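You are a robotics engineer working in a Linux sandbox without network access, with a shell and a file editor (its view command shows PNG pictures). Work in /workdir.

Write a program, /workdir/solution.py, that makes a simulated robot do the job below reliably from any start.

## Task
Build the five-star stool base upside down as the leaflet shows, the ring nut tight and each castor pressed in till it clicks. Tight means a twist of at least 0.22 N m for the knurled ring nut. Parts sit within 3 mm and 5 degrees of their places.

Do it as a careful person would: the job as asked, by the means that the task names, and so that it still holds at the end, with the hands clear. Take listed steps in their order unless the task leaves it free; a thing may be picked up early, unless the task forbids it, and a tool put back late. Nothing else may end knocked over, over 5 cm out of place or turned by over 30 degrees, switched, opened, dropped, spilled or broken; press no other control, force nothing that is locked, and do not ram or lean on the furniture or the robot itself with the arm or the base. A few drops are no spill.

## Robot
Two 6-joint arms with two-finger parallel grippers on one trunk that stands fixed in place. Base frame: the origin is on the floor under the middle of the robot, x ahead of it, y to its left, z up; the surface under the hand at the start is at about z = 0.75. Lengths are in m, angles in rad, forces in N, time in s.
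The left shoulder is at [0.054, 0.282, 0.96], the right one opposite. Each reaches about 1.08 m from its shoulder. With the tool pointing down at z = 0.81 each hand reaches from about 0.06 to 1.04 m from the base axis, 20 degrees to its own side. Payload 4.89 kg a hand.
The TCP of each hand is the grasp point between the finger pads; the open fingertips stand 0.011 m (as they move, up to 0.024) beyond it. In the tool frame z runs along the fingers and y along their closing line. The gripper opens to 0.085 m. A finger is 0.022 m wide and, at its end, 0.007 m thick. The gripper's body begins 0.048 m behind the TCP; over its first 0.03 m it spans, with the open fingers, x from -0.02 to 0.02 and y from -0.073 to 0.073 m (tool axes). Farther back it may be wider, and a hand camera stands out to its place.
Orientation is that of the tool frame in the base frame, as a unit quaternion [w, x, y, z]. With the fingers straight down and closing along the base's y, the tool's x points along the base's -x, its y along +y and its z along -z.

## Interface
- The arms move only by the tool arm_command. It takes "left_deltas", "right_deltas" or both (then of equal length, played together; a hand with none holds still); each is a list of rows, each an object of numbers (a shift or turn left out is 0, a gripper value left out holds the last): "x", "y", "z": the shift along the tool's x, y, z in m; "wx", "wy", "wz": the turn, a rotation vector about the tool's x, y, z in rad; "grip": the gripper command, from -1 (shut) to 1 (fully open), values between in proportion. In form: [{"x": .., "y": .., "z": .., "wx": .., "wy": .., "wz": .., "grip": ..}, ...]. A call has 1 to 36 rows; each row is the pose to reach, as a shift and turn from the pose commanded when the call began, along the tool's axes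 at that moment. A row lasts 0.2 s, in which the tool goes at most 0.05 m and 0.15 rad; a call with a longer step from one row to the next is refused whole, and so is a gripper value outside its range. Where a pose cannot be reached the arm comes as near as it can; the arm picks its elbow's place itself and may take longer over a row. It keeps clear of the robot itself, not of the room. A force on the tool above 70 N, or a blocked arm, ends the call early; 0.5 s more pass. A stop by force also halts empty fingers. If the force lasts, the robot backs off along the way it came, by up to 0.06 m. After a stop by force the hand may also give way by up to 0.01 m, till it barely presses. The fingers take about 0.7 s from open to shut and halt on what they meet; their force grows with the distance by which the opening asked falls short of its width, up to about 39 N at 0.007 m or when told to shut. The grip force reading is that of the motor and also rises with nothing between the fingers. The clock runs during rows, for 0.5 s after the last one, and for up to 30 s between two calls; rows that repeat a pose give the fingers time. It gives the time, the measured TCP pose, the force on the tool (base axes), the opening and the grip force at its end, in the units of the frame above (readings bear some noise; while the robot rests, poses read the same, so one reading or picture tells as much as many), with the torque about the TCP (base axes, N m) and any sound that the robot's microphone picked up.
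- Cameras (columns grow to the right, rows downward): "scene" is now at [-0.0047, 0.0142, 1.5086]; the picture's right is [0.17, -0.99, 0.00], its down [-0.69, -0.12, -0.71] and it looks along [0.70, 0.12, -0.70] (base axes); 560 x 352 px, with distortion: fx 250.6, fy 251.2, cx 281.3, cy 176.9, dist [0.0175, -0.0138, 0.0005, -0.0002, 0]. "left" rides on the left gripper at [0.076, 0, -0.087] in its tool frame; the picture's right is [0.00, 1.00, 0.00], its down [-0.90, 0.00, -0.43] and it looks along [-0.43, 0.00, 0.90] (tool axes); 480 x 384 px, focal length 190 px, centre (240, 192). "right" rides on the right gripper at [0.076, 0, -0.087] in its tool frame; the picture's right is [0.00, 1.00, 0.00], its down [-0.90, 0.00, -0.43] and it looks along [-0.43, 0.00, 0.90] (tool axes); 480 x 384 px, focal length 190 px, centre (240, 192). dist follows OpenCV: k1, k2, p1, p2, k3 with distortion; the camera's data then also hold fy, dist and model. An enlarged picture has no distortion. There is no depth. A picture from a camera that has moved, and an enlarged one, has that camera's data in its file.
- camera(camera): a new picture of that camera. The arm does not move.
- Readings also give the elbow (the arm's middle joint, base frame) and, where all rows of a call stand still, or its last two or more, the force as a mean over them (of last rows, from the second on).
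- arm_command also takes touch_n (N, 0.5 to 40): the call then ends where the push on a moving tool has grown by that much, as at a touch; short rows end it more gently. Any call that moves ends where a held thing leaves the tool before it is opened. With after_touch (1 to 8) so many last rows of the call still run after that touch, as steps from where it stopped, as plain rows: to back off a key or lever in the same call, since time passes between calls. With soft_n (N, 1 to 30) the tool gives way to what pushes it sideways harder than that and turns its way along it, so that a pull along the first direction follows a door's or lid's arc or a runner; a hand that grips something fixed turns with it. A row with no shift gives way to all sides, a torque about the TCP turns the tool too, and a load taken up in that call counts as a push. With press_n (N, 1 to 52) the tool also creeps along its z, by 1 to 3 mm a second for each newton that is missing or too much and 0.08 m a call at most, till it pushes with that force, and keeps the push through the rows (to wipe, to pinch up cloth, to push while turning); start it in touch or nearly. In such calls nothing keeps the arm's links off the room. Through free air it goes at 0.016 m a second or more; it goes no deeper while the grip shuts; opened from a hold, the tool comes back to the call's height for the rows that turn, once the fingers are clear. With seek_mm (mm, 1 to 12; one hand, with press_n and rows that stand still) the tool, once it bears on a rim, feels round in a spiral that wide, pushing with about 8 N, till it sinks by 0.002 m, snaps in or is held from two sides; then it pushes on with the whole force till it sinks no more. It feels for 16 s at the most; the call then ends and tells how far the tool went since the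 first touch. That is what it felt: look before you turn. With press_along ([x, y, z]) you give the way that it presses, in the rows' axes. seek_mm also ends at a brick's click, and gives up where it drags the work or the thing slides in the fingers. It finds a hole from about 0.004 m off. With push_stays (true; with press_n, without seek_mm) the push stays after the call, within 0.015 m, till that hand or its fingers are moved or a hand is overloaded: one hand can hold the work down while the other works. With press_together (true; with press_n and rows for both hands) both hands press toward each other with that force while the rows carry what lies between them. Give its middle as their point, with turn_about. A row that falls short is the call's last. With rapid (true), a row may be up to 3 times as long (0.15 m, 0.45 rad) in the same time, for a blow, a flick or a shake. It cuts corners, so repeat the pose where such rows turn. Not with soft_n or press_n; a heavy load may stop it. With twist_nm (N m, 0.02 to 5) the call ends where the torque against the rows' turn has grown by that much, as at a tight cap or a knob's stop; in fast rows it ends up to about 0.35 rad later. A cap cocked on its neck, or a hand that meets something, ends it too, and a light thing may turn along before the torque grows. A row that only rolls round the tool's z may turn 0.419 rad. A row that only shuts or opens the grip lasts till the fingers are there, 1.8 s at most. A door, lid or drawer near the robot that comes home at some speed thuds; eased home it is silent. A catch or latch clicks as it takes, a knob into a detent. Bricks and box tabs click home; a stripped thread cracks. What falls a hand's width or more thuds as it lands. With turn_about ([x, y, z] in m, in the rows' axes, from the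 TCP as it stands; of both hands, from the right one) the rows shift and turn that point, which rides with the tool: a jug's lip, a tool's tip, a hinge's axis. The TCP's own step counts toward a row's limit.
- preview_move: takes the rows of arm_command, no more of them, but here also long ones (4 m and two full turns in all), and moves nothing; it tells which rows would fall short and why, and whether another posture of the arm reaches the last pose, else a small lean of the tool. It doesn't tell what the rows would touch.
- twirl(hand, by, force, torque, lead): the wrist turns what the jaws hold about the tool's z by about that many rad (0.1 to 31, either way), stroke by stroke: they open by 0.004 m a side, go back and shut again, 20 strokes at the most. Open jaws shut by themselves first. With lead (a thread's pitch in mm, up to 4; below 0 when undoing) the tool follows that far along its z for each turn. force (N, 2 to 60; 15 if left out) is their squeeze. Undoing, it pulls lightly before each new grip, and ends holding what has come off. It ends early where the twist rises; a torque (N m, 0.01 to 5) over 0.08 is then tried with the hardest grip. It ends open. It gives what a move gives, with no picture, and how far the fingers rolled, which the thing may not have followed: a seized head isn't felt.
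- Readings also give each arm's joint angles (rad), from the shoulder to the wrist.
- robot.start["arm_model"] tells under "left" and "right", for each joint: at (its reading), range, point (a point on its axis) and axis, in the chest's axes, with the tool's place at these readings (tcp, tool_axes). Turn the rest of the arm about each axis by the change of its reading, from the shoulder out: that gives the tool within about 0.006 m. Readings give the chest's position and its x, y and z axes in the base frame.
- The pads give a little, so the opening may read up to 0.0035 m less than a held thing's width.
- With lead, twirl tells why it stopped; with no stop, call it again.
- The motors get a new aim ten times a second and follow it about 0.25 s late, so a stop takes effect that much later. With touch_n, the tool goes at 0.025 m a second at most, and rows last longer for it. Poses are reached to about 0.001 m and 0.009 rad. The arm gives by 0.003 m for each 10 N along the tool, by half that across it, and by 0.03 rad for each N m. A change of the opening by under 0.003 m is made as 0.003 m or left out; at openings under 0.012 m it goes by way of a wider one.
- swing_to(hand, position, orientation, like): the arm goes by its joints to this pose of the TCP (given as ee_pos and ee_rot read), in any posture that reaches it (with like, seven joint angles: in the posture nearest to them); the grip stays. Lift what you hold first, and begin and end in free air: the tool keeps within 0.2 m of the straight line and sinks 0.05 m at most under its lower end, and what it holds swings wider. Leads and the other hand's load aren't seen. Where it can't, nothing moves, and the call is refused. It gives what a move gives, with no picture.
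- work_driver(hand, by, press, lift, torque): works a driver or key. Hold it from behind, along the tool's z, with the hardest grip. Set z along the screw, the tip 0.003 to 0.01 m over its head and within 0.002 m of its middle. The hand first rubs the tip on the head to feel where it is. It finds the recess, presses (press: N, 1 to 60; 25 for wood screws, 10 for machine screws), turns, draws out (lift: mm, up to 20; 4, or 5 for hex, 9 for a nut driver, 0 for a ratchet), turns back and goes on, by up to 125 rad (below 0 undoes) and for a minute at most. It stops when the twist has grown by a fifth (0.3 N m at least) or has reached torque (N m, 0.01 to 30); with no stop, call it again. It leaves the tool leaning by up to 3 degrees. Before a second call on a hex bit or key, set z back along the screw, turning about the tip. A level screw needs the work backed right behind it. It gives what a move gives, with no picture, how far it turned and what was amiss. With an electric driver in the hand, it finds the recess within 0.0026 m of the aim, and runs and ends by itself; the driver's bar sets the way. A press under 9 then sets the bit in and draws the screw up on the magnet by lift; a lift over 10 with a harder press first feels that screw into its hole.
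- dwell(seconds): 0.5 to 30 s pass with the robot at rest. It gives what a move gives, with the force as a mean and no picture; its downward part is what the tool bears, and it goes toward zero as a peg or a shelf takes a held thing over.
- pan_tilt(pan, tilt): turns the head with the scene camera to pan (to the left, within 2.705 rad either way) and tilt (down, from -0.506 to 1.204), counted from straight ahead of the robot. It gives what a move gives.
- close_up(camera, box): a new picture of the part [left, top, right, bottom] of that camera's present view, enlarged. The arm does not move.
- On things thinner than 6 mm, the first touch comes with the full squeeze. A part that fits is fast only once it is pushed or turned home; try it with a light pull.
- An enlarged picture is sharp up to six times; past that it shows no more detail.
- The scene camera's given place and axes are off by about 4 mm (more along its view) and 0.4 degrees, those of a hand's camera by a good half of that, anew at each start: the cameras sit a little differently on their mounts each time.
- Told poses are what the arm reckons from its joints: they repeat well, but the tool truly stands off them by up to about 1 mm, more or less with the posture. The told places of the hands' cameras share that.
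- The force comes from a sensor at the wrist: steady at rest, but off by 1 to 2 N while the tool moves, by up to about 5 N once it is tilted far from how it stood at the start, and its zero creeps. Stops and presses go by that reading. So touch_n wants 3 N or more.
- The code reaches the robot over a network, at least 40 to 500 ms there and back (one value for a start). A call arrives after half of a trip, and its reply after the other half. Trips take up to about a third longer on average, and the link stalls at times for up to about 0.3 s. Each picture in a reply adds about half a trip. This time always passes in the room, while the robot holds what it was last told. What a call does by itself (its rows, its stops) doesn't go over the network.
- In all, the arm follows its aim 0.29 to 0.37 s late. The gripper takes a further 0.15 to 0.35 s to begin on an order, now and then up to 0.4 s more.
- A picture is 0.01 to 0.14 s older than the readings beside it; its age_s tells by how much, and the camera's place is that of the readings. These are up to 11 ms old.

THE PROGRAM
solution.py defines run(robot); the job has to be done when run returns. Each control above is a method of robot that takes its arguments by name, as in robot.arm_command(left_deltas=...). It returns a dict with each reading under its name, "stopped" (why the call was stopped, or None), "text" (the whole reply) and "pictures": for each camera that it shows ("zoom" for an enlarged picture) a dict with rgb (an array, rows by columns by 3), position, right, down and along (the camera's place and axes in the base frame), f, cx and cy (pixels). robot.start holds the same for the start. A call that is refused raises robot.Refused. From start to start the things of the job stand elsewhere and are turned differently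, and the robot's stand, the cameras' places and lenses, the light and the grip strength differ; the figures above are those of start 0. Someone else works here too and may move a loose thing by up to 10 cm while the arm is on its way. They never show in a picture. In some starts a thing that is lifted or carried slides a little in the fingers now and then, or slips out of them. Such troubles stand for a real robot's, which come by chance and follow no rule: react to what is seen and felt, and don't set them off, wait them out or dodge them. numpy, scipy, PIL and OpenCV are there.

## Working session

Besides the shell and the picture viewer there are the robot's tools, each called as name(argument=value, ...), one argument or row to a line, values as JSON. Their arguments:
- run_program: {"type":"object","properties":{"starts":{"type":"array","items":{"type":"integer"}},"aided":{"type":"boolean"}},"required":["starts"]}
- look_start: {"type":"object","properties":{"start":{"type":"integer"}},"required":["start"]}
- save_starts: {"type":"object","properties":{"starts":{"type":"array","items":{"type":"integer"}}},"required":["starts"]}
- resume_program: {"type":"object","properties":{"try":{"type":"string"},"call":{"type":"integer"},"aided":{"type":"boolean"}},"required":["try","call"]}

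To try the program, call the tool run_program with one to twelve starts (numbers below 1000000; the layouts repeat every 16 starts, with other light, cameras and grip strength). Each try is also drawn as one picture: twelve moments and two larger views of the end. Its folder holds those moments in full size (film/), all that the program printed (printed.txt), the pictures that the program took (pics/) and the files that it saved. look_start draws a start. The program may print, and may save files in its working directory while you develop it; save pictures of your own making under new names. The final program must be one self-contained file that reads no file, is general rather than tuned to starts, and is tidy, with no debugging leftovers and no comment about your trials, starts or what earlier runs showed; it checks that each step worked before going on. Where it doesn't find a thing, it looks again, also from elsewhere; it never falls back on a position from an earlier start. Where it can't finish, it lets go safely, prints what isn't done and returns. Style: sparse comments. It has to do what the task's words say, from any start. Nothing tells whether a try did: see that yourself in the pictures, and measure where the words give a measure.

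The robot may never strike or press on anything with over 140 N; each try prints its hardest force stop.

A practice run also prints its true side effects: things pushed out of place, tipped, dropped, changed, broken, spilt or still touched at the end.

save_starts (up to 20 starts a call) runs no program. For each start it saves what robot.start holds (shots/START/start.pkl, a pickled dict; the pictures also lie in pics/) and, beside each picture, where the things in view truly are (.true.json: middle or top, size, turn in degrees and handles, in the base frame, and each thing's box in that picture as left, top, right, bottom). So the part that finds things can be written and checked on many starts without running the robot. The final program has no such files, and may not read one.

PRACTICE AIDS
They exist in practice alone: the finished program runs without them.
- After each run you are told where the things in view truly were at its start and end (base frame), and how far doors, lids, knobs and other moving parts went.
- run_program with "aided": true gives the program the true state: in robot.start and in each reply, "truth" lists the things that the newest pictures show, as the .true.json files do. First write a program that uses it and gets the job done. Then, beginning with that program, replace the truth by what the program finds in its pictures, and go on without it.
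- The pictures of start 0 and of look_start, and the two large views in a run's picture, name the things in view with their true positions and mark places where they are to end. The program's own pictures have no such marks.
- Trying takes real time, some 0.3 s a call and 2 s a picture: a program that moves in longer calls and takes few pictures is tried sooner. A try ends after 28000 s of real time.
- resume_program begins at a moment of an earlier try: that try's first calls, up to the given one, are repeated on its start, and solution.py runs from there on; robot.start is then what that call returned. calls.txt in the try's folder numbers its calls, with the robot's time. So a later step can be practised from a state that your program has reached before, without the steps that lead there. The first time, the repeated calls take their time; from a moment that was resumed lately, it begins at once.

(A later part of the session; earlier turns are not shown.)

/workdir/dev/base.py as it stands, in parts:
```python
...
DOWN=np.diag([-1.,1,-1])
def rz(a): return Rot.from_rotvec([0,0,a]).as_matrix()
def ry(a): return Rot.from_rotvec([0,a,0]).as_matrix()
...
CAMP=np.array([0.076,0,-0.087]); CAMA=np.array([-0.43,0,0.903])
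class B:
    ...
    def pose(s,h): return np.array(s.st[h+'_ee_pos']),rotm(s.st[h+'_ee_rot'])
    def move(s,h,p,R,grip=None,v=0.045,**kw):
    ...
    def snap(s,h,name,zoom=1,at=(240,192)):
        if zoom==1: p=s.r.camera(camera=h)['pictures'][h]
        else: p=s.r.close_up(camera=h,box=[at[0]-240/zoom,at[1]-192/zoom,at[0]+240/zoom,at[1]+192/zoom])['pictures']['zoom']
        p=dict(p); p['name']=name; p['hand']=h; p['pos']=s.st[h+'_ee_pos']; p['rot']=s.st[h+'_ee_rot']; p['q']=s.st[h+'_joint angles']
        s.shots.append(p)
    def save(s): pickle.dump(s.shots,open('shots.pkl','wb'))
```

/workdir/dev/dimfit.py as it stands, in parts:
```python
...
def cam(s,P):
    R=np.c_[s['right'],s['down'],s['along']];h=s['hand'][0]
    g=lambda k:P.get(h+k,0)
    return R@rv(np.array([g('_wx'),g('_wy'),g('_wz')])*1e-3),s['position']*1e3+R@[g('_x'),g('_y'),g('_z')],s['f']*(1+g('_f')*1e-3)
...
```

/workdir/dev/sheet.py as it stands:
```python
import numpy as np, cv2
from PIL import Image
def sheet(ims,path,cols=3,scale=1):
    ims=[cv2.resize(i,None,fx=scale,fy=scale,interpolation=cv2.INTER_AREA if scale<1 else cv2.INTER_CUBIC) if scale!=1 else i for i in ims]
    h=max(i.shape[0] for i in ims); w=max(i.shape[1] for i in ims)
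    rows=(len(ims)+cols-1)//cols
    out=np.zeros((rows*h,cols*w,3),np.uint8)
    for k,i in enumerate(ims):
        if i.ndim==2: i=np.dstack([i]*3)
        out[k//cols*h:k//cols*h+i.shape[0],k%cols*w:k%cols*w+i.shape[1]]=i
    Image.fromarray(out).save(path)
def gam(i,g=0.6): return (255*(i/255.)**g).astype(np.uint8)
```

View /workdir/pics/a.png

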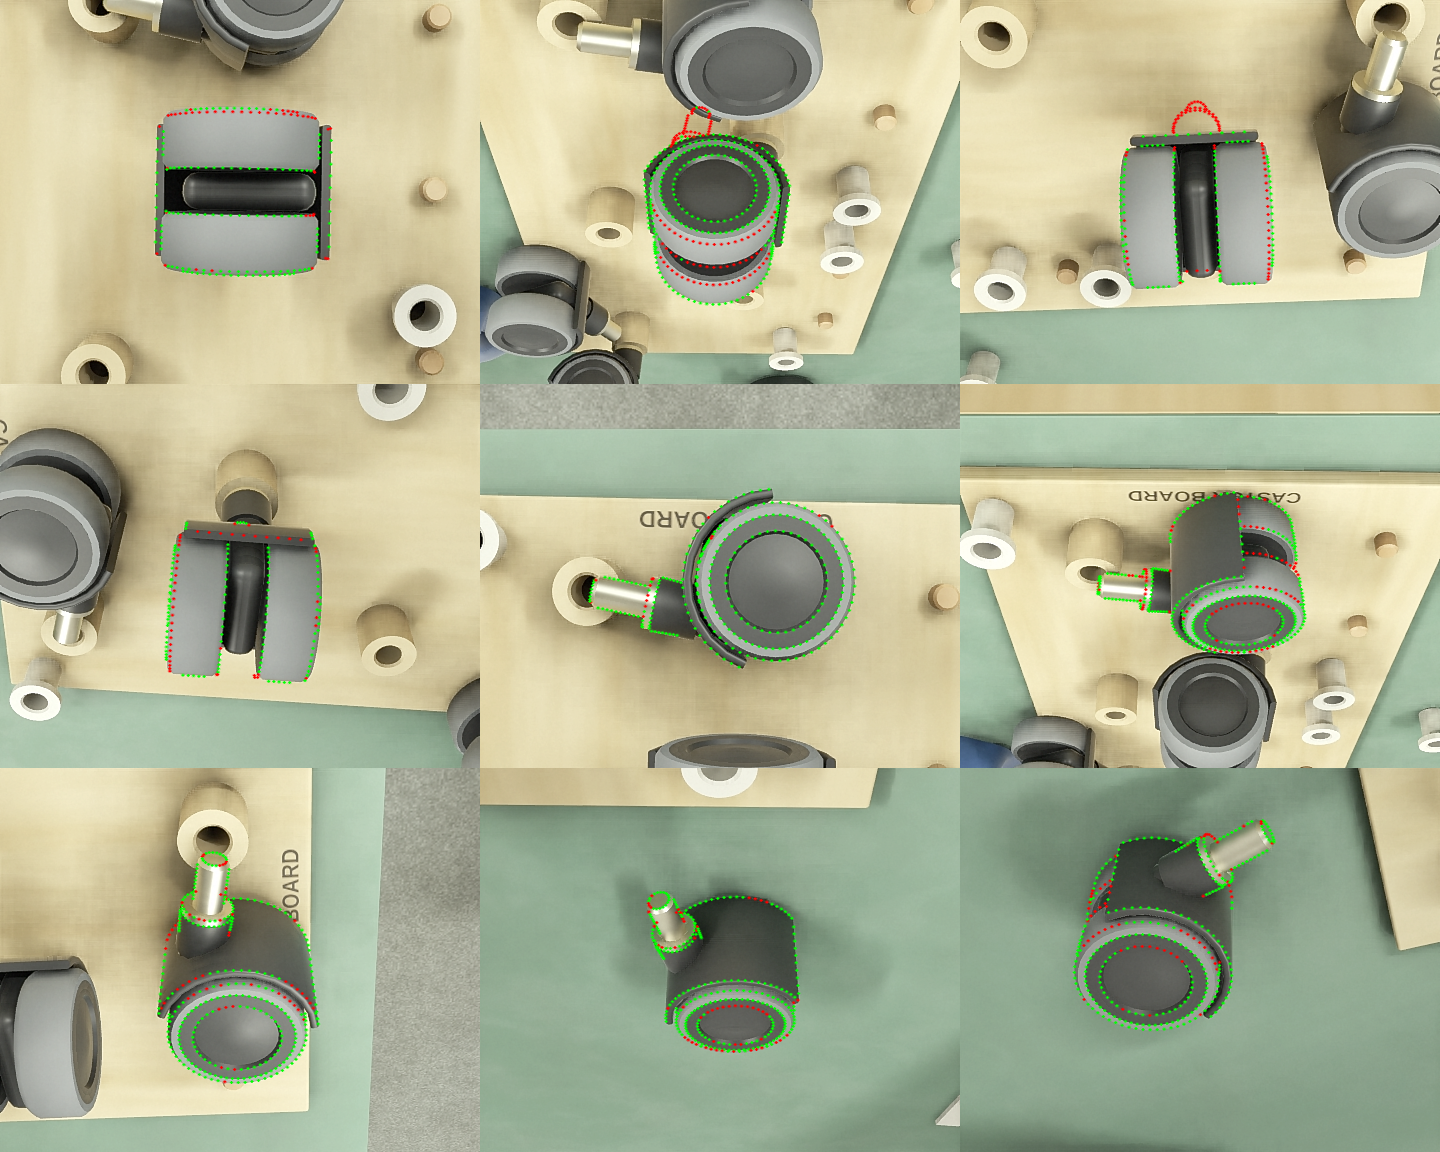

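```bash
cd /workdir; cat dev/base.py > solution.py; cat >> solution.py <<'E'
def run(robot):
    b=B(robot)
    for h,y in (('left',0.47),('right',-0.15)):
        R=DOWN@ry(-0.17)
        b.move(h,np.array([0.6,y,1.28])-R@CAMP,R)
    for h,y in (('left',0.47),('right',-0.15)):
        b.snap(h,'wide'); p=b.shots[-1]
        M=np.array([p['right'],p['down'],p['along']])
        for x in (0.66,0.92):
            for dy in (-.16,.16):
                c=M@(np.array([x,y+dy,0.77])-p['position'])
                b.snap(h,'tile',c[2]/190*240/0.215,c[:2]/c[2]*190+[240,192])
    b.save()
E
```

```text
(no output)
```

run_program(
  starts=[2,8,13,10],
)

```text
start 2: the program ran to its end; ended at 11 s after 12 calls; force stops 0; side effects: none; picture: runs/004_start2/film.png
truly, at the start (base frame, m): slotted hub middle [0.727, 0.112, 0.783], turned -71.0 degrees; aluminium leg middle [0.607, 0.474, 0.777], turned -90.0 degrees; nylon sleeve middle [0.77, -0.122, 0.771], turned -25.0 degrees; aluminium leg middle [0.663, 0.474, 0.777], turned -90.0 degrees; nylon sleeve middle [0.608, -0.181, 0.771], turned 158.0 degrees; aluminium leg middle [0.719, 0.474, 0.777], turned -90.0 degrees; nylon sleeve middle [0.738, -0.186, 0.771], turned 117.0 degrees; aluminium leg middle [0.775, 0.474, 0.777], turned -90.0 degrees; nylon sleeve middle [0.982, -0.142, 0.762], turned 117.0 degrees; aluminium leg middle [0.831, 0.474, 0.777], turned -90.0 degrees; nylon sleeve middle [0.805, -0.021, 0.762], turned -22.0 degrees; retaining plate middle [0.922, 0.52, 0.767], turned -90.0 degrees; push-in castor middle [0.628, -0.287, 0.783], turned -26.0 degrees; push-in castor middle [0.636, -0.112, 0.783], turned 69.0 degrees; push-in castor middle [0.718, -0.267,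 0.784], turned 172.0 degrees; push-in castor middle [0.82, -0.213, 0.803], turned -90.0 degrees
truly, at the end (base frame, m): slotted hub middle [0.727, 0.112, 0.783], turned -71.0 degrees; aluminium leg middle [0.607, 0.474, 0.777], turned -90.0 degrees; nylon sleeve middle [0.77, -0.122, 0.771], turned -25.0 degrees; aluminium leg middle [0.663, 0.474, 0.777], turned -90.0 degrees; nylon sleeve middle [0.608, -0.181, 0.771], turned 158.0 degrees; aluminium leg middle [0.719, 0.474, 0.777], turned -90.0 degrees; nylon sleeve middle [0.738, -0.186, 0.771], turned 117.0 degrees; aluminium leg middle [0.775, 0.474, 0.777], turned -90.0 degrees; nylon sleeve middle [0.982, -0.142, 0.762], turned 117.0 degrees; aluminium leg middle [0.831, 0.474, 0.777], turned -90.0 degrees; nylon sleeve middle [0.805, -0.021, 0.762], turned -22.0 degrees; retaining plate middle [0.922, 0.52, 0.767], turned -90.0 degrees; push-in castor middle [0.628, -0.287, 0.783], turned -26.0 degrees; push-in castor middle [0.636, -0.112, 0.783], turned 69.0 degrees; push-in castor middle [0.718, -0.267, 0.784], turned 172.0 degrees; push-in castor middle [0.82, -0.213, 0.803], turned -90.0 degrees

start 8: the program ran to its end; ended at 7 s after 12 calls; force stops 0; side effects: none; picture: runs/004_start8/film.png
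truly, at the start (base frame, m): slotted hub middle [0.76, 0.262, 0.783], turned 96.0 degrees; aluminium leg middle [0.632, 0.628, 0.777], turned -90.0 degrees; nylon sleeve middle [0.554, 0.023, 0.76], turned -105.0 degrees; aluminium leg middle [0.688, 0.628, 0.777], turned -90.0 degrees; nylon sleeve middle [0.649, 0.052, 0.762], turned 20.0 degrees; aluminium leg middle [0.744, 0.628, 0.777], turned -90.0 degrees; nylon sleeve middle [0.722, 0.0, 0.771], turned -82.0 degrees; aluminium leg middle [0.8, 0.629, 0.777], turned -90.0 degrees; nylon sleeve middle [0.85, 0.099, 0.762], turned -14.0 degrees; aluminium leg middle [0.856, 0.629, 0.777], turned -90.0 degrees; nylon sleeve middle [0.89, 0.03, 0.771], turned 171.0 degrees; retaining plate middle [1.011, 0.683, 0.765], turned 100.0 degrees; push-in castor middle [0.549, -0.072, 0.778], turned -11.0 degrees; push-in castor middle [0.639, -0.043, 0.783], turned 8.0 degrees; push-in castor middle [0.723, -0.139, 0.783], turned 25.0 degrees; push-in castor middle [0.819, -0.063, 0.803], turned -90.0 degrees
truly, at the end (base frame, m): slotted hub middle [0.76, 0.262, 0.783], turned 96.0 degrees; aluminium leg middle [0.632, 0.628, 0.777], turned -90.0 degrees; nylon sleeve middle [0.554, 0.023, 0.76], turned -105.0 degrees; aluminium leg middle [0.688, 0.628, 0.777], turned -90.0 degrees; nylon sleeve middle [0.649, 0.052, 0.762], turned 20.0 degrees; aluminium leg middle [0.744, 0.628, 0.777], turned -90.0 degrees; nylon sleeve middle [0.722, 0.0, 0.771], turned -82.0 degrees; aluminium leg middle [0.8, 0.629, 0.777], turned -90.0 degrees; nylon sleeve middle [0.85, 0.099, 0.762], turned -14.0 degrees; aluminium leg middle [0.856, 0.629, 0.777], turned -90.0 degrees; nylon sleeve middle [0.89, 0.03, 0.771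], turned 171.0 degrees; retaining plate middle [1.011, 0.683, 0.765], turned 100.0 degrees; push-in castor middle [0.549, -0.072, 0.778], turned -11.0 degrees; push-in castor middle [0.639, -0.043, 0.783], turned 8.0 degrees; push-in castor middle [0.723, -0.139, 0.783], turned 25.0 degrees; push-in castor middle [0.819, -0.063, 0.803], turned -90.0 degrees

start 13: the program ran to its end; ended at 8 s after 12 calls; force stops 0; side effects: none; picture: runs/004_start13/film.png
truly, at the start (base frame, m): slotted hub middle [0.73, 0.259, 0.783], turned -146.0 degrees; aluminium leg middle [0.625, 0.561, 0.777], turned -90.0 degrees; nylon sleeve middle [0.552, -0.095, 0.76], turned 55.0 degrees; aluminium leg middle [0.681, 0.561, 0.777], turned -90.0 degrees; nylon sleeve middle [0.662, 0.012, 0.76], turned 148.0 degrees; aluminium leg middle [0.737, 0.562, 0.777], turned -90.0 degrees; nylon sleeve middle [0.615, -0.073, 0.771], turned 90.0 degrees; aluminium leg middle [0.793, 0.562, 0.777], turned -90.0 degrees; nylon sleeve middle [0.786, -0.045, 0.771], turned 60.0 degrees; aluminium leg middle [0.849, 0.562, 0.777], turned -90.0 degrees; nylon sleeve middle [0.944, 0.013, 0.762], turned -159.0 degrees; retaining plate middle [0.94, 0.608, 0.767], turned -90.0 degrees; push-in castor middle [0.562, -0.197, 0.78], turned 170.0 degrees; push-in castor middle [0.681, -0.14, 0.789], turned 71.0 degrees; push-in castor middle [0.664, -0.264, 0.774], turned 127.0 degrees; push-in castor middle [0.801, -0.151, 0.783], turned 159.0 degrees
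truly, at the end (base frame, m): slotted hub middle [0.73, 0.259, 0.783], turned -146.0 degrees; aluminium leg middle [0.625, 0.561, 0.777], turned -90.0 degrees; nylon sleeve middle [0.552, -0.095, 0.76], turned 55.0 degrees; aluminium leg middle [0.681, 0.561, 0.777], turned -90.0 degrees; nylon sleeve middle [0.662, 0.012, 0.76], turned 148.0 degrees; aluminium leg middle [0.737, 0.562, 0.777], turned -90.0 degrees; nylon sleeve middle [0.615, -0.073, 0.771], turned 90.0 degrees; aluminium leg middle [0.793, 0.562, 0.777], turned -90.0 degrees; nylon sleeve middle [0.786, -0.045, 0.771], turned 60.0 degrees; aluminium leg middle [0.849, 0.562, 0.777], turned -90.0 degrees; nylon sleeve middle [0.944, 0.013, 0.762], turned -159.0 degrees; retaining plate middle [0.94, 0.608, 0.767], turned -90.0 degrees; push-in castor middle [0.562, -0.197, 0.78], turned 170.0 degrees; push-in castor middle [0.681, -0.14, 0.789], turned 71.0 degrees; push-in castor middle [0.664, -0.264, 0.774], turned 127.0 degrees; push-in castor middle [0.801, -0.151, 0.783], turned 159.0 degrees

start 10: the program ran to its end; ended at 10 s after 12 calls; force stops 0; side effects: none; picture: runs/004_start10/film.png
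truly, at the start (base frame, m): slotted hub middle [0.744, 0.226, 0.783], turned -132.0 degrees; aluminium leg middle [0.61, 0.553, 0.777], turned -88.0 degrees; nylon sleeve middle [0.587, -0.039, 0.771], turned 32.0 degrees; aluminium leg middle [0.666, 0.554, 0.777], turned -88.0 degrees; nylon sleeve middle [0.684, -0.01, 0.771], turned -143.0 degrees; aluminium leg middle [0.722, 0.556, 0.777], turned -88.0 degrees; nylon sleeve middle [0.728, -0.112, 0.771], turned -81.0 degrees; aluminium leg middle [0.778, 0.557, 0.777], turned -88.0 degrees; nylon sleeve middle [0.838, 0.074, 0.762], turned 136.0 degrees; aluminium leg middle [0.834, 0.559, 0.777], turned -88.0 degrees; nylon sleeve middle [0.859, -0.068, 0.771], turned 54.0 degrees; retaining plate middle [0.924, 0.607, 0.767], turned -88.0 degrees; push-in castor middle [0.574, -0.241, 0.777], turned 131.0 degrees; push-in castor middle [0.618, -0.118, 0.783], turned 52.0 degrees; push-in castor middle [0.741, -0.199, 0.783], turned -7.0 degrees; push-in castor middle [1.001, -0.118, 0.774], turned 81.0 degrees
truly, at the end (base frame, m): slotted hub middle [0.744, 0.226, 0.783], turned -132.0 degrees; aluminium leg middle [0.61, 0.553, 0.777], turned -88.0 degrees; nylon sleeve middle [0.587, -0.039, 0.771], turned 32.0 degrees; aluminium leg middle [0.666, 0.554, 0.777], turned -88.0 degrees; nylon sleeve middle [0.684, -0.01, 0.771], turned -143.0 degrees; aluminium leg middle [0.722, 0.556, 0.777], turned -88.0 degrees; nylon sleeve middle [0.728, -0.112, 0.771], turned -81.0 degrees; aluminium leg middle [0.778, 0.557, 0.777], turned -88.0 degrees; nylon sleeve middle [0.838, 0.074, 0.762], turned 136.0 degrees; aluminium leg middle [0.834, 0.559, 0.777], turned -88.0 degrees; nylon sleeve middle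 [0.859, -0.068, 0.771], turned 54.0 degrees; retaining plate middle [0.924, 0.607, 0.767], turned -88.0 degrees; push-in castor middle [0.574, -0.241, 0.777], turned 131.0 degrees; push-in castor middle [0.618, -0.118, 0.783], turned 52.0 degrees; push-in castor middle [0.741, -0.199, 0.783], turned -7.0 degrees; push-in castor middle [1.001, -0.118, 0.774], turned 81.0 degrees
```

```bash
cd /workdir/dev; ls ../runs; python3 -c "
from sheet import *
import pickle,glob
S=pickle.load(open(glob.glob('../runs/*start8/shots.pkl')[0],'rb'))
T=pickle.load(open(glob.glob('../runs/*start13/shots.pkl')[0],'rb'))
print([(s['f'],s['cx'],s['cy']) for s in S])
sheet([s['rgb'] for s in [S[0],S[2],S[4],S[5],S[7],S[9],T[4],T[6],T[7]]],'../pics/a.png')
"
```

```text
002_start0
003_start0
004_start10
004_start13
004_start2
004_start8
[(190.2, 240.0, 192.0), (503.6, 418.0, 465.3), (503.6, 60.7, 465.3), (670.7, 417.9, 228.0), (671.1, 60.7, 228.0), (190.2, 240.0, 192.0), (504.6, 420.3, 466.2), (504.3, 63.2, 466.5), (673.0, 420.1, 229.7), (672.4, 63.0, 229.8)]
```

View /workdir/pics/a.png

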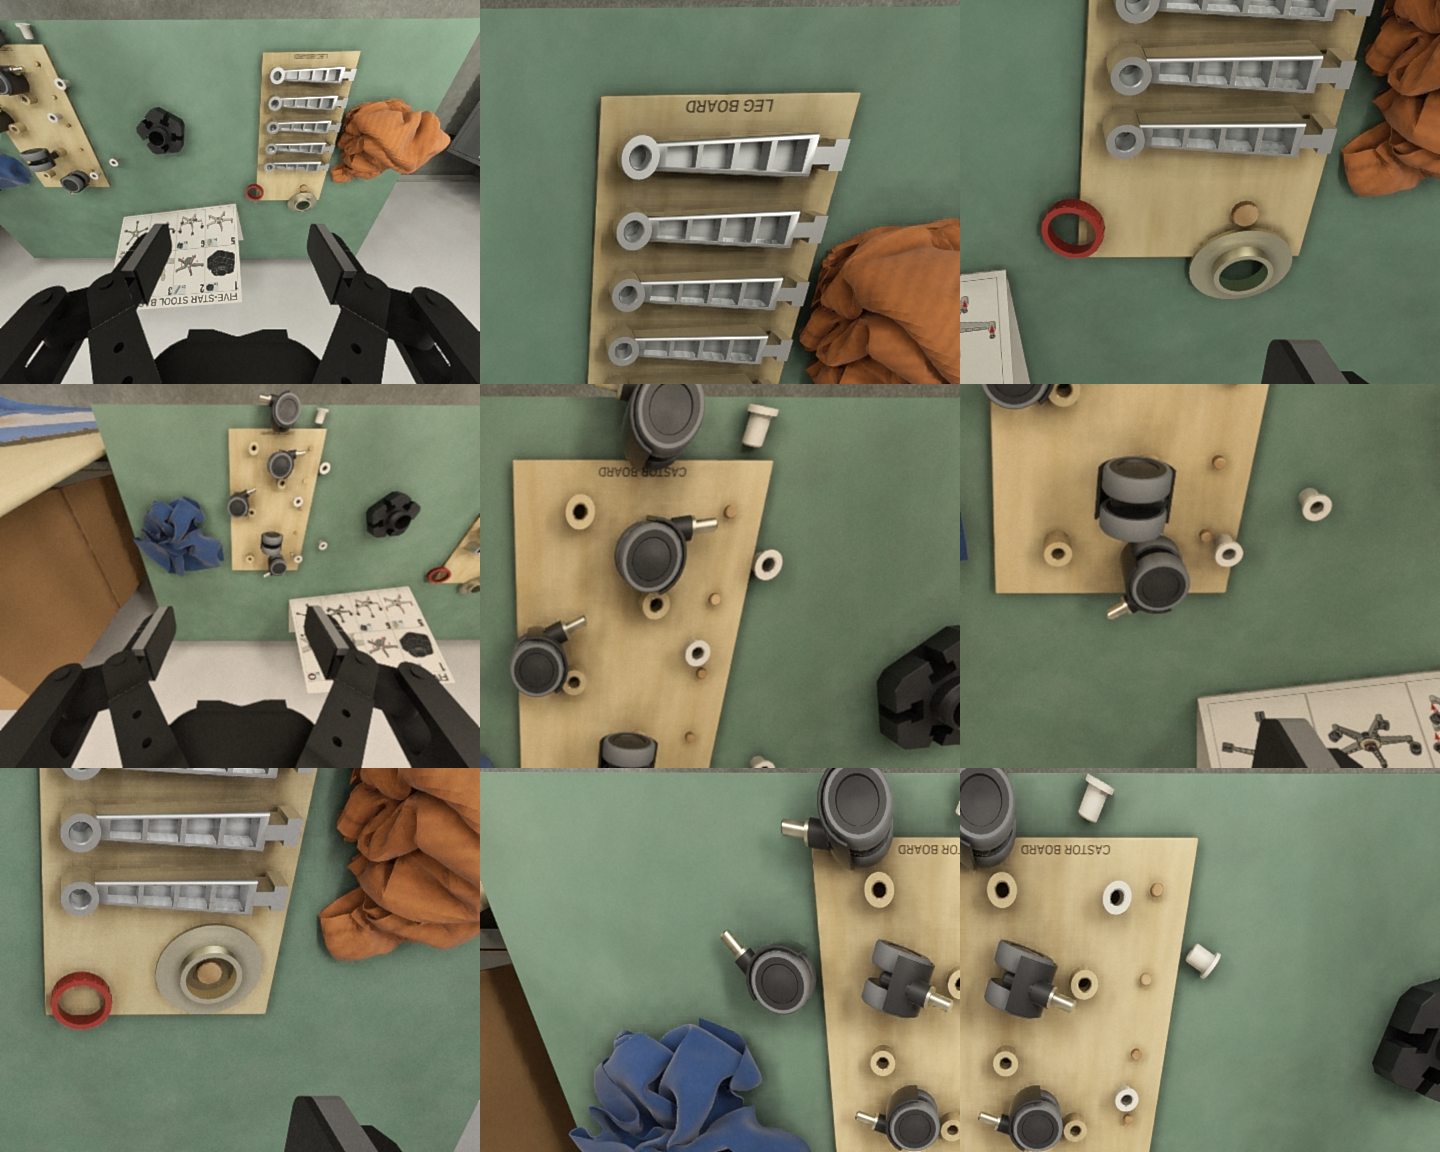

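```bash
cd /workdir/dev; cat > f4.py <<'E'
from dimfit import *
import glob,json
from PIL import Image
S=pickle.load(open(glob.glob('../runs/*start8/shots.pkl')[0],'rb'))
def at(s,u,v,z,P={}):
    Rc,c,f=cam(s,P);d=Rc@[(u-s['cx'])/f,(v-s['cy'])/f,1];return (c+d*(z-c[2])/d[2])[:2].round(1)
print('legboard',at(S[2],121,97,759),at(S[2],380,93,759),at(S[4],119,257,759),at(S[4],339,256,759),'peg',at(S[4],284,216,769))
print('cboard',at(S[7],33,77,759),at(S[7],293,77,759),at(S[9],35,208,759),at(S[9],266,208,759))
print('bush',at(S[7],100,127,780),at(S[7],175,221,780),at(S[7],93,299,780),at(S[9],97,170,780))
print('peg',at(S[7],250,127,767),at(S[7],234,216,767),at(S[7],221,290,767),at(S[7],210,353,767),at(S[9],247,153,767))
print('table',[at(S[0],u,v,750) for u,v in[(100,19),(470,19),(352,256),(35,257)]],[at(S[5],u,v,750) for u,v in[(96,20),(140,135)]])
print('leaflet',at(S[0],123,217,750),at(S[0],236,204,750))
im=np.array(Image.open('../runs/002_start0/l4.png').convert('RGB'))
src=np.float32([[246,78],[406,103],[358,314],[206,287]]);dst=np.float32([[0,0],[500,0],[500,760],[0,760]])
a=cv2.warpPerspective(im,cv2.getPerspectiveTransform(src,dst+np.float32([500,0])),(1000,760),flags=cv2.INTER_CUBIC)
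sheet([gam(a)[120:]],'../pics/a.png',1)
E
python3 f4.py
```

```text
legboard [591.4 519.4] [588.7 734.6] [1001.8  526.1] [1000.6  741. ] peg [946.6 674.2]
cboard [ 578.  -173.1] [578.2  39.9] [ 944.5 -174.7] [944.6  40.1]
bush [ 611.5 -118. ] [682.1 -47.3] [ 752.1 -119.1] [ 891.5 -119.4]
peg [611.9   9.5] [680.1   9.3] [747.2   9.4] [813.9   9.6] [882.2  10.8]
table [array([534.3, 178.6]), array([534.2, 946.9]), array([1322.4,  969. ]), array([1330.2, -450. ])] [array([ 535.9, -448.4]), array([ 778.3, -430.7])]
leaflet [1088.3   30.3] [1025.8  455.1]
```

View /workdir/pics/a.png

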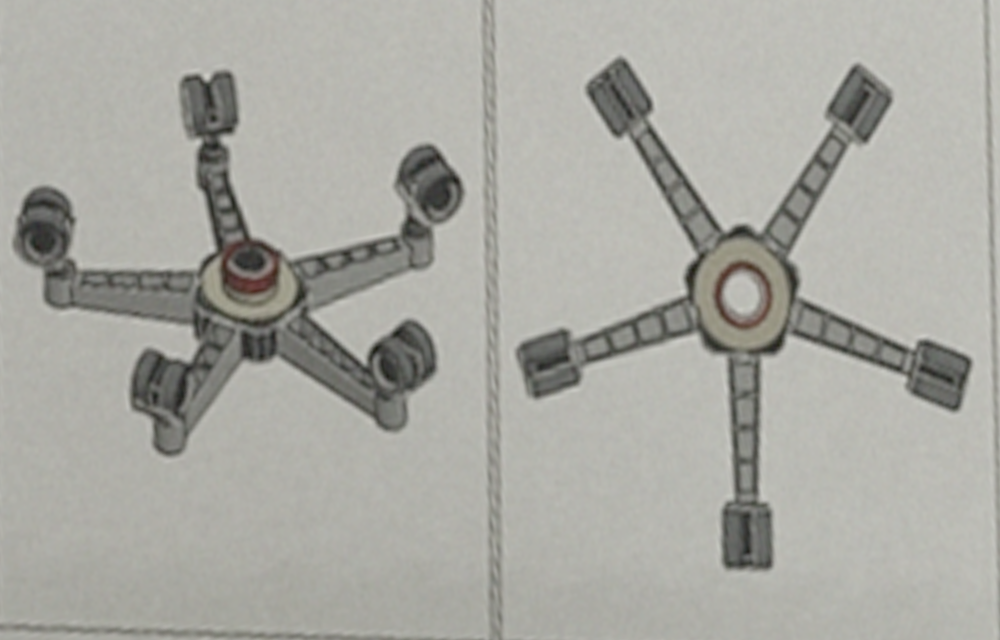

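```bash
cd /workdir; cat dev/base.py > solution.py; cat >> solution.py <<'E'
import time
def run(robot):
    b=B(robot); h='left'
    def scene(name,t,half=0.2):
        p=robot.start['pictures']['scene'];M=np.array([p['right'],p['down'],p['along']]);c=M@(np.array(t)-p['position']);u=c[:2]/c[2]*p['f']+[p['cx'],p['cy']];r=half/c[2]*p['f']
        p=dict(robot.close_up(camera='scene',box=[u[0]-r,u[1]-r*.62,u[0]+r,u[1]+r*.62])['pictures']['zoom']);p['name']=name;b.shots.append(p)
    T=np.array([0.66,0.2,0.80])
    b.move(h,T,DOWN)
    for g in (1,0.3,-0.4,-1):
        b.move(h,T,DOWN,grip=g); b.move(h,T,DOWN)
        t0=time.time();c0=b.st['clock']
        st=b.move(h,T-[0,0,0.05],DOWN,touch_n=4)
        print('touch',g,st['left_finger_gap'],st['left_ee_pos'],st['left_contact_force'],round(st['clock']-c0,1),round(time.time()-t0,1))
        for i in range(3):
            st=b.st=robot.arm_command(left_deltas=[dict(z=0.001)]);print('  ',st['left_ee_pos'],st['left_contact_force'])
    T=np.array([0.62,0.15,0.85])
    for k in range(2):
        T=T+[0.03,0.02,0];R=rz(0.5*k)@DOWN
        for i in range(4):
            b.move(h,T,R);p,Q=b.pose(h);print('err',(p-T)*1e3,Rot.from_matrix(Q@R.T).as_rotvec()*1e3)
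    for i in range(6):
        st=b.st=robot.arm_command(left_deltas=[dict(x=0.0002,y=0.0002)]);print('  ',st['left_ee_pos'],st['clock'])
    print(robot.dwell(seconds=2)['left_ee_pos'])
    R=np.array([[0,0,1.],[1,0,0],[0,1,0]]).T@ry(0.44)
    b.move('right',[0.66,-0.2,1.0],R)
    print(b.st['right_joint angles'])
    for yaw,g in ((0,1),(1.57,1),(1.57,-0.2),(1.57,-1),(-1.57,0.3)):
        b.move(h,[0.66,0.25,0.95],rz(yaw)@DOWN,grip=g);b.move(h,[0.66,0.25,0.95],rz(yaw)@DOWN);b.snap('right','grip',3);b.shots[-1]['other']=(b.pose(h),b.st['left_finger_gap'])
    b.snap('right','grip',1)
    b.save()
E
```

```text
(no output)
```

run_program(
  starts=[0],
)

```text
start 0: the program ran to its end; ended at 80 s after 57 calls; force stops 0; side effects: none; picture: runs/005_start0/film.png
truly, at the start (base frame, m): slotted hub middle [0.823, 0.167, 0.783], turned -49.0 degrees; aluminium leg middle [0.607, 0.524, 0.777], turned -90.0 degrees; nylon sleeve middle [0.579, -0.253, 0.771], turned -141.0 degrees; aluminium leg middle [0.663, 0.524, 0.777], turned -90.0 degrees; nylon sleeve middle [0.763, -0.091, 0.771], turned -55.0 degrees; aluminium leg middle [0.719, 0.524, 0.777], turned -90.0 degrees; nylon sleeve middle [0.715, -0.09, 0.771], turned -56.0 degrees; aluminium leg middle [0.775, 0.524, 0.777], turned -90.0 degrees; nylon sleeve middle [0.796, -0.011, 0.762], turned 110.0 degrees; aluminium leg middle [0.831, 0.524, 0.777], turned -90.0 degrees; nylon sleeve middle [0.897, -0.112, 0.771], turned -69.0 degrees; retaining plate middle [0.922, 0.57, 0.767], turned -90.0 degrees; push-in castor middle [0.591, -0.164, 0.785], turned 168.0 degrees; push-in castor middle [0.668, -0.158, 0.803], turned -91.0 degrees; push-in castor middle [0.819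, -0.256, 0.783], turned -62.0 degrees; push-in castor middle [1.004, -0.111, 0.774], turned 104.0 degrees
truly, at the end (base frame, m): slotted hub middle [0.823, 0.167, 0.783], turned -49.0 degrees; aluminium leg middle [0.607, 0.524, 0.777], turned -90.0 degrees; nylon sleeve middle [0.579, -0.253, 0.771], turned -141.0 degrees; aluminium leg middle [0.663, 0.524, 0.777], turned -90.0 degrees; nylon sleeve middle [0.763, -0.091, 0.771], turned -55.0 degrees; aluminium leg middle [0.719, 0.524, 0.777], turned -90.0 degrees; nylon sleeve middle [0.715, -0.09, 0.771], turned -56.0 degrees; aluminium leg middle [0.775, 0.524, 0.777], turned -90.0 degrees; nylon sleeve middle [0.796, -0.011, 0.762], turned 110.0 degrees; aluminium leg middle [0.831, 0.524, 0.777], turned -90.0 degrees; nylon sleeve middle [0.897, -0.112, 0.771], turned -69.0 degrees; retaining plate middle [0.922, 0.57, 0.767], turned -90.0 degrees; push-in castor middle [0.591, -0.164, 0.785], turned 168.0 degrees; push-in castor middle [0.668, -0.158, 0.803], turned -91.0 degrees; push-in castor middle [0.819, -0.256, 0.783], turned -62.0 degrees; push-in castor middle [1.004, -0.111, 0.774], turned 104.0 degrees
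stopped stopped in row 2 (left hand): the force on the tool changed by as much as was asked; the commanded pose now lies on the row's line, as far along as the tool got
touch 1 0.0852 [0.6601, 0.1997, 0.7609] [0.5, 0.5, 0.8] 2.8 2.1
   [0.66, 0.1997, 0.7609] [-0.2, 0.0, 2.9]
   [0.66, 0.1997, 0.7609] [-0.6, 0.8, 5.4]
   [0.66, 0.1997, 0.7609] [-1.3, 1.0, 7.8]
stopped stopped in row 2 (left hand): the force on the tool changed by as much as was asked; the commanded pose now lies on the row's line, as far along as the tool got
touch 0.3 0.0553 [0.6599, 0.2004, 0.7699] [-0.4, 0.2, 0.8] 2.4 1.9
   [0.6599, 0.2004, 0.7699] [-0.3, 0.8, 2.4]
   [0.6599, 0.2004, 0.7699] [-1.5, 0.6, 4.5]
   [0.6599, 0.2004, 0.7698] [-1.4, 0.9, 7.0]
stopped stopped in row 2 (left hand): the force on the tool changed by as much as was asked; the commanded pose now lies on the row's line, as far along as the tool got
touch -0.4 0.0256 [0.66, 0.2001, 0.7739] [0.5, 0.1, 2.1] 2.3 1.6
   [0.66, 0.2001, 0.7739] [0.2, 0.0, 3.6]
   [0.66, 0.2001, 0.7739] [-0.9, 0.4, 5.9]
   [0.66, 0.2, 0.7739] [-1.5, 0.6, 8.3]
stopped stopped in row 2 (left hand): the force on the tool changed by as much as was asked; the commanded pose now lies on the row's line, as far along as the tool got
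touch -1 0.0 [0.6599, 0.1997, 0.774] [0.0, -0.3, 1.2] 2.3 2.1
   [0.6599, 0.1998, 0.774] [-0.5, 0.5, 2.9]
   [0.6599, 0.1998, 0.774] [-1.6, 0.6, 5.5]
   [0.6599, 0.1998, 0.774] [-2.2, 0.6, 8.0]
err [ 0.2  0.2 -3.8] [0. 0. 0.]
err [ 0.4 -0.2  0.5] [0. 0. 0.]
err [0.4 0.  0.4] [0. 0. 0.]
err [-0.9  0.  -0.6] [0. 0. 0.]
err [0.1 0.4 0. ] [-0.9896  3.8756  7.4199]
err [0.3 0.  0.4] [-0.4949  1.9383 -2.7647]
err [0.3 0.  0.4] [-0.4949  1.9383 -2.7647]
err [-1.   0.1 -0.7] [-0.4535 -6.3099 -2.7647]
   [0.6791, 0.1901, 0.8493] 45.8
   [0.6791, 0.19, 0.8493] 47.0
   [0.6791, 0.1901, 0.8493] 48.0
   [0.6781, 0.1897, 0.8493] 49.1
   [0.6781, 0.1898, 0.8492] 50.2
   [0.6781, 0.1898, 0.8492] 51.3
[0.6781, 0.1898, 0.8492]
stopped stopped in row 11 (right hand): the arm was blocked; the commanded pose is now the measured one
[-0.166, 0.696, 0.0, 1.098, 0.904, 0.808, -0.003]
```

```bash
cd /workdir/dev; head -c 1500 ../runs/005_start0/printed.txt; cat > f5.py <<'E'
from dimfit import *
S=pickle.load(open('../runs/005_start0/shots.pkl','rb'));P=pickle.load(open('P3.pkl','rb'))
out=[]
for k,s in enumerate(S[:5]):
    (p,R),gap=s['other'];Rc,c,f=cam(s,P);ax=R[:,0] if k==0 else R[:,1]
    a,z=np.meshgrid(np.arange(-120,120,.5),np.arange(-180,35,.5))
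    X=(p*1e3+a[...,None]*ax+z[...,None]*R[:,2]-c)@Rc
    im=gam(cv2.remap(s['rgb'],np.float32(X[...,0]/X[...,2]*f+s['cx']),np.float32(X[...,1]/X[...,2]*f+s['cy']),cv2.INTER_CUBIC),.5)
    im[::40,::4]=(255,0,0);im[::4,::40]=(255,0,0);im[360,:]=(0,0,255);im[:,240]=(0,0,255);cv2.putText(im,str(gap),(5,20),0,.6,(0,0,0),2)
    out.append(im)
sheet(out+[S[5]['rgb']],'../pics/a.png')
E
python3 f5.py
```

```text
stopped stopped in row 2 (left hand): the force on the tool changed by as much as was asked; the commanded pose now lies on the row's line, as far along as the tool got
touch 1 0.0852 [0.6601, 0.1997, 0.7609] [0.5, 0.5, 0.8] 2.8 2.1
   [0.66, 0.1997, 0.7609] [-0.2, 0.0, 2.9]
   [0.66, 0.1997, 0.7609] [-0.6, 0.8, 5.4]
   [0.66, 0.1997, 0.7609] [-1.3, 1.0, 7.8]
stopped stopped in row 2 (left hand): the force on the tool changed by as much as was asked; the commanded pose now lies on the row's line, as far along as the tool got
touch 0.3 0.0553 [0.6599, 0.2004, 0.7699] [-0.4, 0.2, 0.8] 2.4 1.9
   [0.6599, 0.2004, 0.7699] [-0.3, 0.8, 2.4]
   [0.6599, 0.2004, 0.7699] [-1.5, 0.6, 4.5]
   [0.6599, 0.2004, 0.7698] [-1.4, 0.9, 7.0]
stopped stopped in row 2 (left hand): the force on the tool changed by as much as was asked; the commanded pose now lies on the row's line, as far along as the tool got
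touch -0.4 0.0256 [0.66, 0.2001, 0.7739] [0.5, 0.1, 2.1] 2.3 1.6
   [0.66, 0.2001, 0.7739] [0.2, 0.0, 3.6]
   [0.66, 0.2001, 0.7739] [-0.9, 0.4, 5.9]
   [0.66, 0.2, 0.7739] [-1.5, 0.6, 8.3]
stopped stopped in row 2 (left hand): the force on the tool changed by as much as was asked; the commanded pose now lies on the row's line, as far along as the tool got
touch -1 0.0 [0.6599, 0.1997, 0.774] [0.0, -0.3, 1.2] 2.3 2.1
   [0.6599, 0.1998, 0.774] [-0.5, 0.5, 2.9]
   [0.6599, 0.1998, 0.774] [-1.6, 0.6, 5.5]
   [0.6599, 0.1998, 0.774] [-2.2, 0.6, 8.0]
err [ 0.2  0.2 -3.8] [0. 0. 0.]
err [ 0.4 -0.
```

View /workdir/pics/a.png

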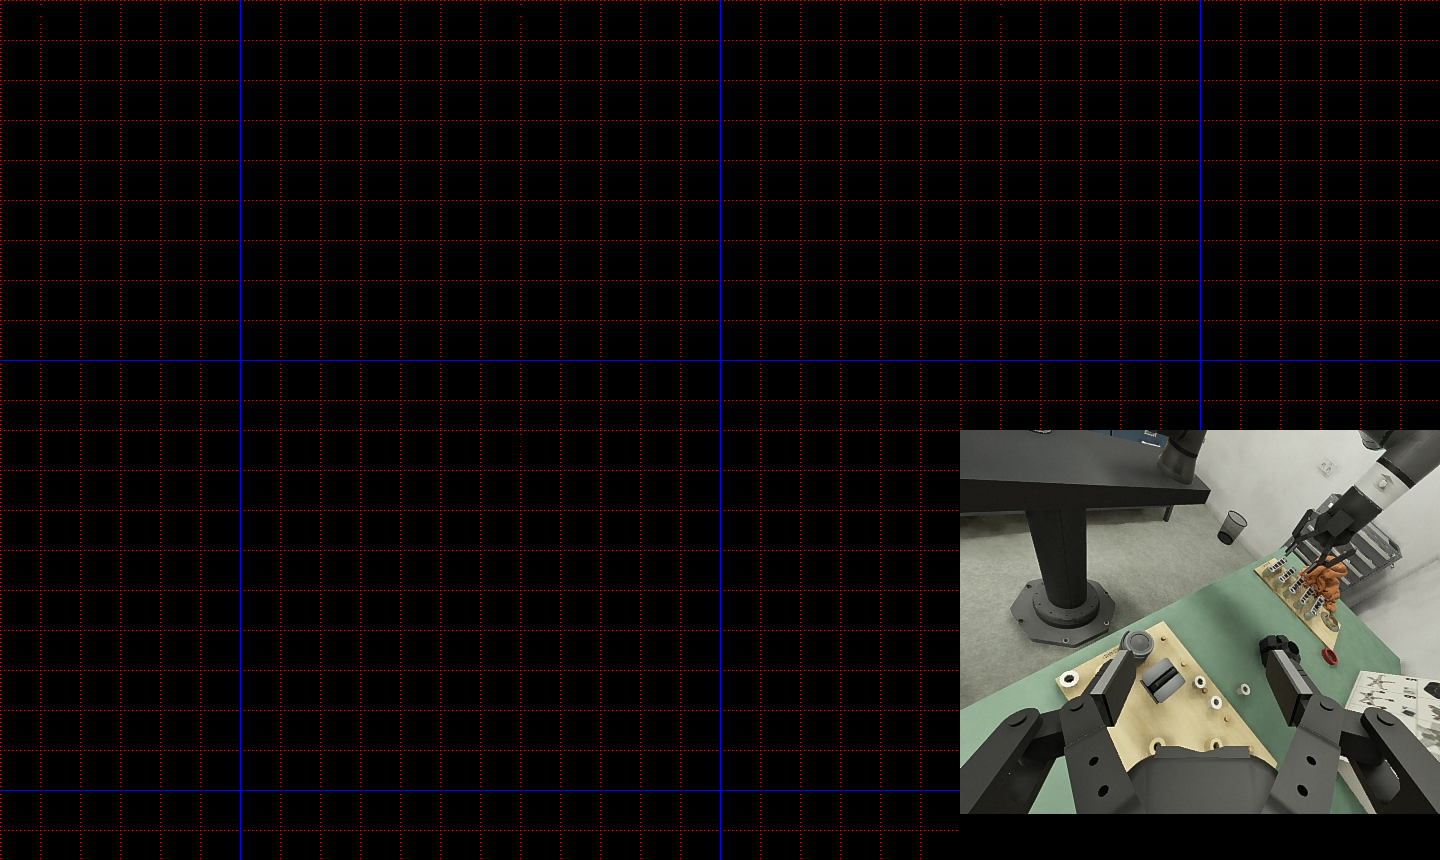

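```bash
cd /workdir; cat dev/base.py > solution.py; cat >> solution.py <<'E'
import time
def run(robot):
    b=B(robot); h='left'
    p,R=b.pose(h)
    def go(pts,**kw):
        nonlocal p,R
        rows=[dict(zip(('x','y','z','wx','wy','wz'),map(float,np.r_[R.T@(q-p),Rot.from_matrix(R.T@Q).as_rotvec()]))) for q,Q in pts]
        b.st=robot.arm_command(left_deltas=rows,**kw);p,R=pts[-1];m,M=b.pose(h)
        return np.r_[(m-p)*1e3,Rot.from_matrix(M@R.T).as_rotvec()*1e3].round(1)
    rng=np.random.default_rng(0)
    print(go([(p+np.array([0,0.01,-0.02])*i,R) for i in range(1,6)]));p0,R0=p,R
    for L,kw in ((1.5,{}),(3,{}),(6,{}),(4,dict(touch_n=5))):
        for i in range(6):
            q=p0+rng.uniform(-1,1,3)*1e-3;Q=Rot.from_rotvec(rng.uniform(-1,1,3)*.007).as_matrix()@R0
            print(L,((q-p0)*1e3).round(1),go([(q+[0,0,L*1e-3],Q),(q,Q)],**kw))
    for i in range(6):
        q=p0+rng.uniform(-1,1,3)*1e-3;Q=Rot.from_rotvec(rng.uniform(-1,1,3)*.007).as_matrix()@R0
        print('all',((q-p0)*1e3).round(1),go([(q+[.003,.003,.003],Rot.from_rotvec([.025,.025,.025]).as_matrix()@Q),(q,Q)]))
    b.move(h,[0.66,0.4,0.97],DOWN)
    R=np.array([[0,0,1.],[1,0,0],[0,1,0]]).T@ry(0.0)
    R=np.array([[0,0,-1.],[-1,0,0],[0,1,0]]).T@ry(0.44)
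    b.move('right',[0.66,-0.15,1.05],rz(1.57)@DOWN)
    b.move('right',[0.66,-0.0,1.05],R)
    for yaw,g in ((0,1),(1.57,1),(1.57,-0.2),(1.57,-1),(-1.57,0.3)):
        b.move(h,[0.66,0.4,0.95],rz(yaw)@DOWN,grip=g);b.move(h,[0.66,0.4,0.95],rz(yaw)@DOWN);b.snap('right','grip',4);b.shots[-1]['other']=(b.pose(h),b.st['left_finger_gap'])
    b.snap('right','grip',1)
    b.save()
E
```

```text
(no output)
```

run_program(
  starts=[0],
)

```text
start 0: the program ran to its end; ended at 68 s after 50 calls; force stops 0; side effects: none; picture: runs/006_start0/film.png
truly, at the start (base frame, m): slotted hub middle [0.823, 0.167, 0.783], turned -49.0 degrees; aluminium leg middle [0.607, 0.524, 0.777], turned -90.0 degrees; nylon sleeve middle [0.579, -0.253, 0.771], turned -141.0 degrees; aluminium leg middle [0.663, 0.524, 0.777], turned -90.0 degrees; nylon sleeve middle [0.763, -0.091, 0.771], turned -55.0 degrees; aluminium leg middle [0.719, 0.524, 0.777], turned -90.0 degrees; nylon sleeve middle [0.715, -0.09, 0.771], turned -56.0 degrees; aluminium leg middle [0.775, 0.524, 0.777], turned -90.0 degrees; nylon sleeve middle [0.796, -0.011, 0.762], turned 110.0 degrees; aluminium leg middle [0.831, 0.524, 0.777], turned -90.0 degrees; nylon sleeve middle [0.897, -0.112, 0.771], turned -69.0 degrees; retaining plate middle [0.922, 0.57, 0.767], turned -90.0 degrees; push-in castor middle [0.591, -0.164, 0.785], turned 168.0 degrees; push-in castor middle [0.668, -0.158, 0.803], turned -91.0 degrees; push-in castor middle [0.819, -0.256, 0.783], turned -62.0 degrees; push-in castor middle [1.004, -0.111, 0.774], turned 104.0 degrees
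truly, at the end (base frame, m): slotted hub middle [0.823, 0.167, 0.783], turned -49.0 degrees; aluminium leg middle [0.607, 0.524, 0.777], turned -90.0 degrees; nylon sleeve middle [0.579, -0.253, 0.771], turned -141.0 degrees; aluminium leg middle [0.663, 0.524, 0.777], turned -90.0 degrees; nylon sleeve middle [0.763, -0.091, 0.771], turned -55.0 degrees; aluminium leg middle [0.719, 0.524, 0.777], turned -90.0 degrees; nylon sleeve middle [0.715, -0.09, 0.771], turned -56.0 degrees; aluminium leg middle [0.775, 0.524, 0.777], turned -90.0 degrees; nylon sleeve middle [0.796, -0.011, 0.762], turned 110.0 degrees; aluminium leg middle [0.831, 0.524, 0.777], turned -90.0 degrees; nylon sleeve middle [0.897, -0.112, 0.771], turned -69.0 degrees; retaining plate middle [0.922, 0.57, 0.767], turned -90.0 degrees; push-in castor middle [0.591, -0.164, 0.785], turned 168.0 degrees; push-in castor middle [0.668, -0.158, 0.803], turned -91.0 degrees; push-in castor middle [0.819, -0.256, 0.783], turned -62.0 degrees; push-in castor middle [1.004, -0.111, 0.774], turned 104.0 degrees
[-0.3  0.1  0.4 -2.   0.  -0. ]
1.5 [ 0.3 -0.5 -0.9] [-0.2  0.1  0.3 -1.2 -0.4  2.2]
1.5 [0.2 0.5 0.1] [-0.1 -0.1  0.3 -4.1  1.6  5. ]
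1.5 [ 0.7 -0.9  0.5] [-0.7  0.5 -0.1 -1.5 -1.1 -2.6]
1.5 [-0.4 -0.2 -0.9] [-0.7  0.7  0.5 -0.7  1.6 -4.1]
1.5 [ 0.2 -0.2  1. ] [-0.2  0.4  0.4 -4.7  5.4  5.9]
1.5 [ 0.4 -0.2 -0.7] [-0.6  0.3 -0.3  0.9 -2.4  0.7]
3 [-0.   0.8  0.9] [-0.3  0.6  0.7  6.  -3.   0.5]
3 [ 0.2 -0.3 -0.2] [-0.3  0.7  0.1 -1.5  1.8 -3.7]
3 [-0.8  0.7  0.6] [-0.3  0.5  0.3 -2.3  0.8  4.2]
3 [-0.3 -0.7 -0.1] [ 0.   0.5  0.2 -0.2  1.8  4.3]
3 [-0.2 -0.6 -0.8] [-0.   0.2  0.   2.9  0.8  3.6]
3 [-0.6  0.9 -0.3] [-0.2  0.4 -0.4 -0.5 -5.8  0. ]
6 [-0.1  0.9 -0. ] [-0.5  0.1  0.4 -4.9 -5.7 -0.9]
6 [ 0.9 -0.1  0.5] [-0.1  0.3 -0.  -6.  -4.4  2. ]
6 [-0.2  0.5  0.4] [-0.1  0.2  0.3 -2.1  3.4  4.8]
6 [ 0.9  0.9 -1. ] [-0.1  0.9 -0.1 -3.1 -0.8  1.6]
6 [-0.7  0.9  0.8] [-0.4  0.4  0.  -0.5 -1.7  1.7]
6 [ 0.6  0.8 -0.5] [-0.6  0.7  0.4  3.5 -1.2  2. ]
4 [-0.9  0.5  0.2] [-0.4  0.   0.2  0.6  3.   4.8]
4 [0.5 0.  0.9] [-0.4  0.1  0.1  0.1  1.2  4.1]
4 [-0.3 -0.1  0.9] [-1.1 -0.2  0.1  1.1 -0.6  1.6]
4 [ 0.8 -0.5 -0.8] [-0.6  0.7 -0.2 -3.   2.8 -2.8]
4 [ 0.6  0.1 -0.4] [-0.4 -0.   0.1 -4.8 -0.5 -3.8]
4 [ 0.9 -0.3  0.1] [-0.6  0.1 -0.1  2.7  1.1  3. ]
all [-0.2  0.8 -0.9] [-0.6  0.3  0.1  3.5 -2.8 -0.6]
all [-1.  -0.3 -0.8] [-0.5  0.2 -0.3  3.9 -2.8 -0.8]
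all [ 0.9 -0.7  0.7] [-0.7  0.1 -0.1  0.2 -0.3  3. ]
all [-0.   1.   0.6] [-0.1  0.2  0.5  0.7  3.2  2.9]
all [ 0.8  0.  -0.3] [-0.4  0.6  0.5 -0.9  2.6  0.4]
all [0.8 0.6 0.3] [-0.1  0.6  0.5  1.6  0.   0.5]
```

```bash
cd /workdir/dev; sed -i s/005_/006_/ f5.py; python3 f5.py
```

```text
(no output)
```

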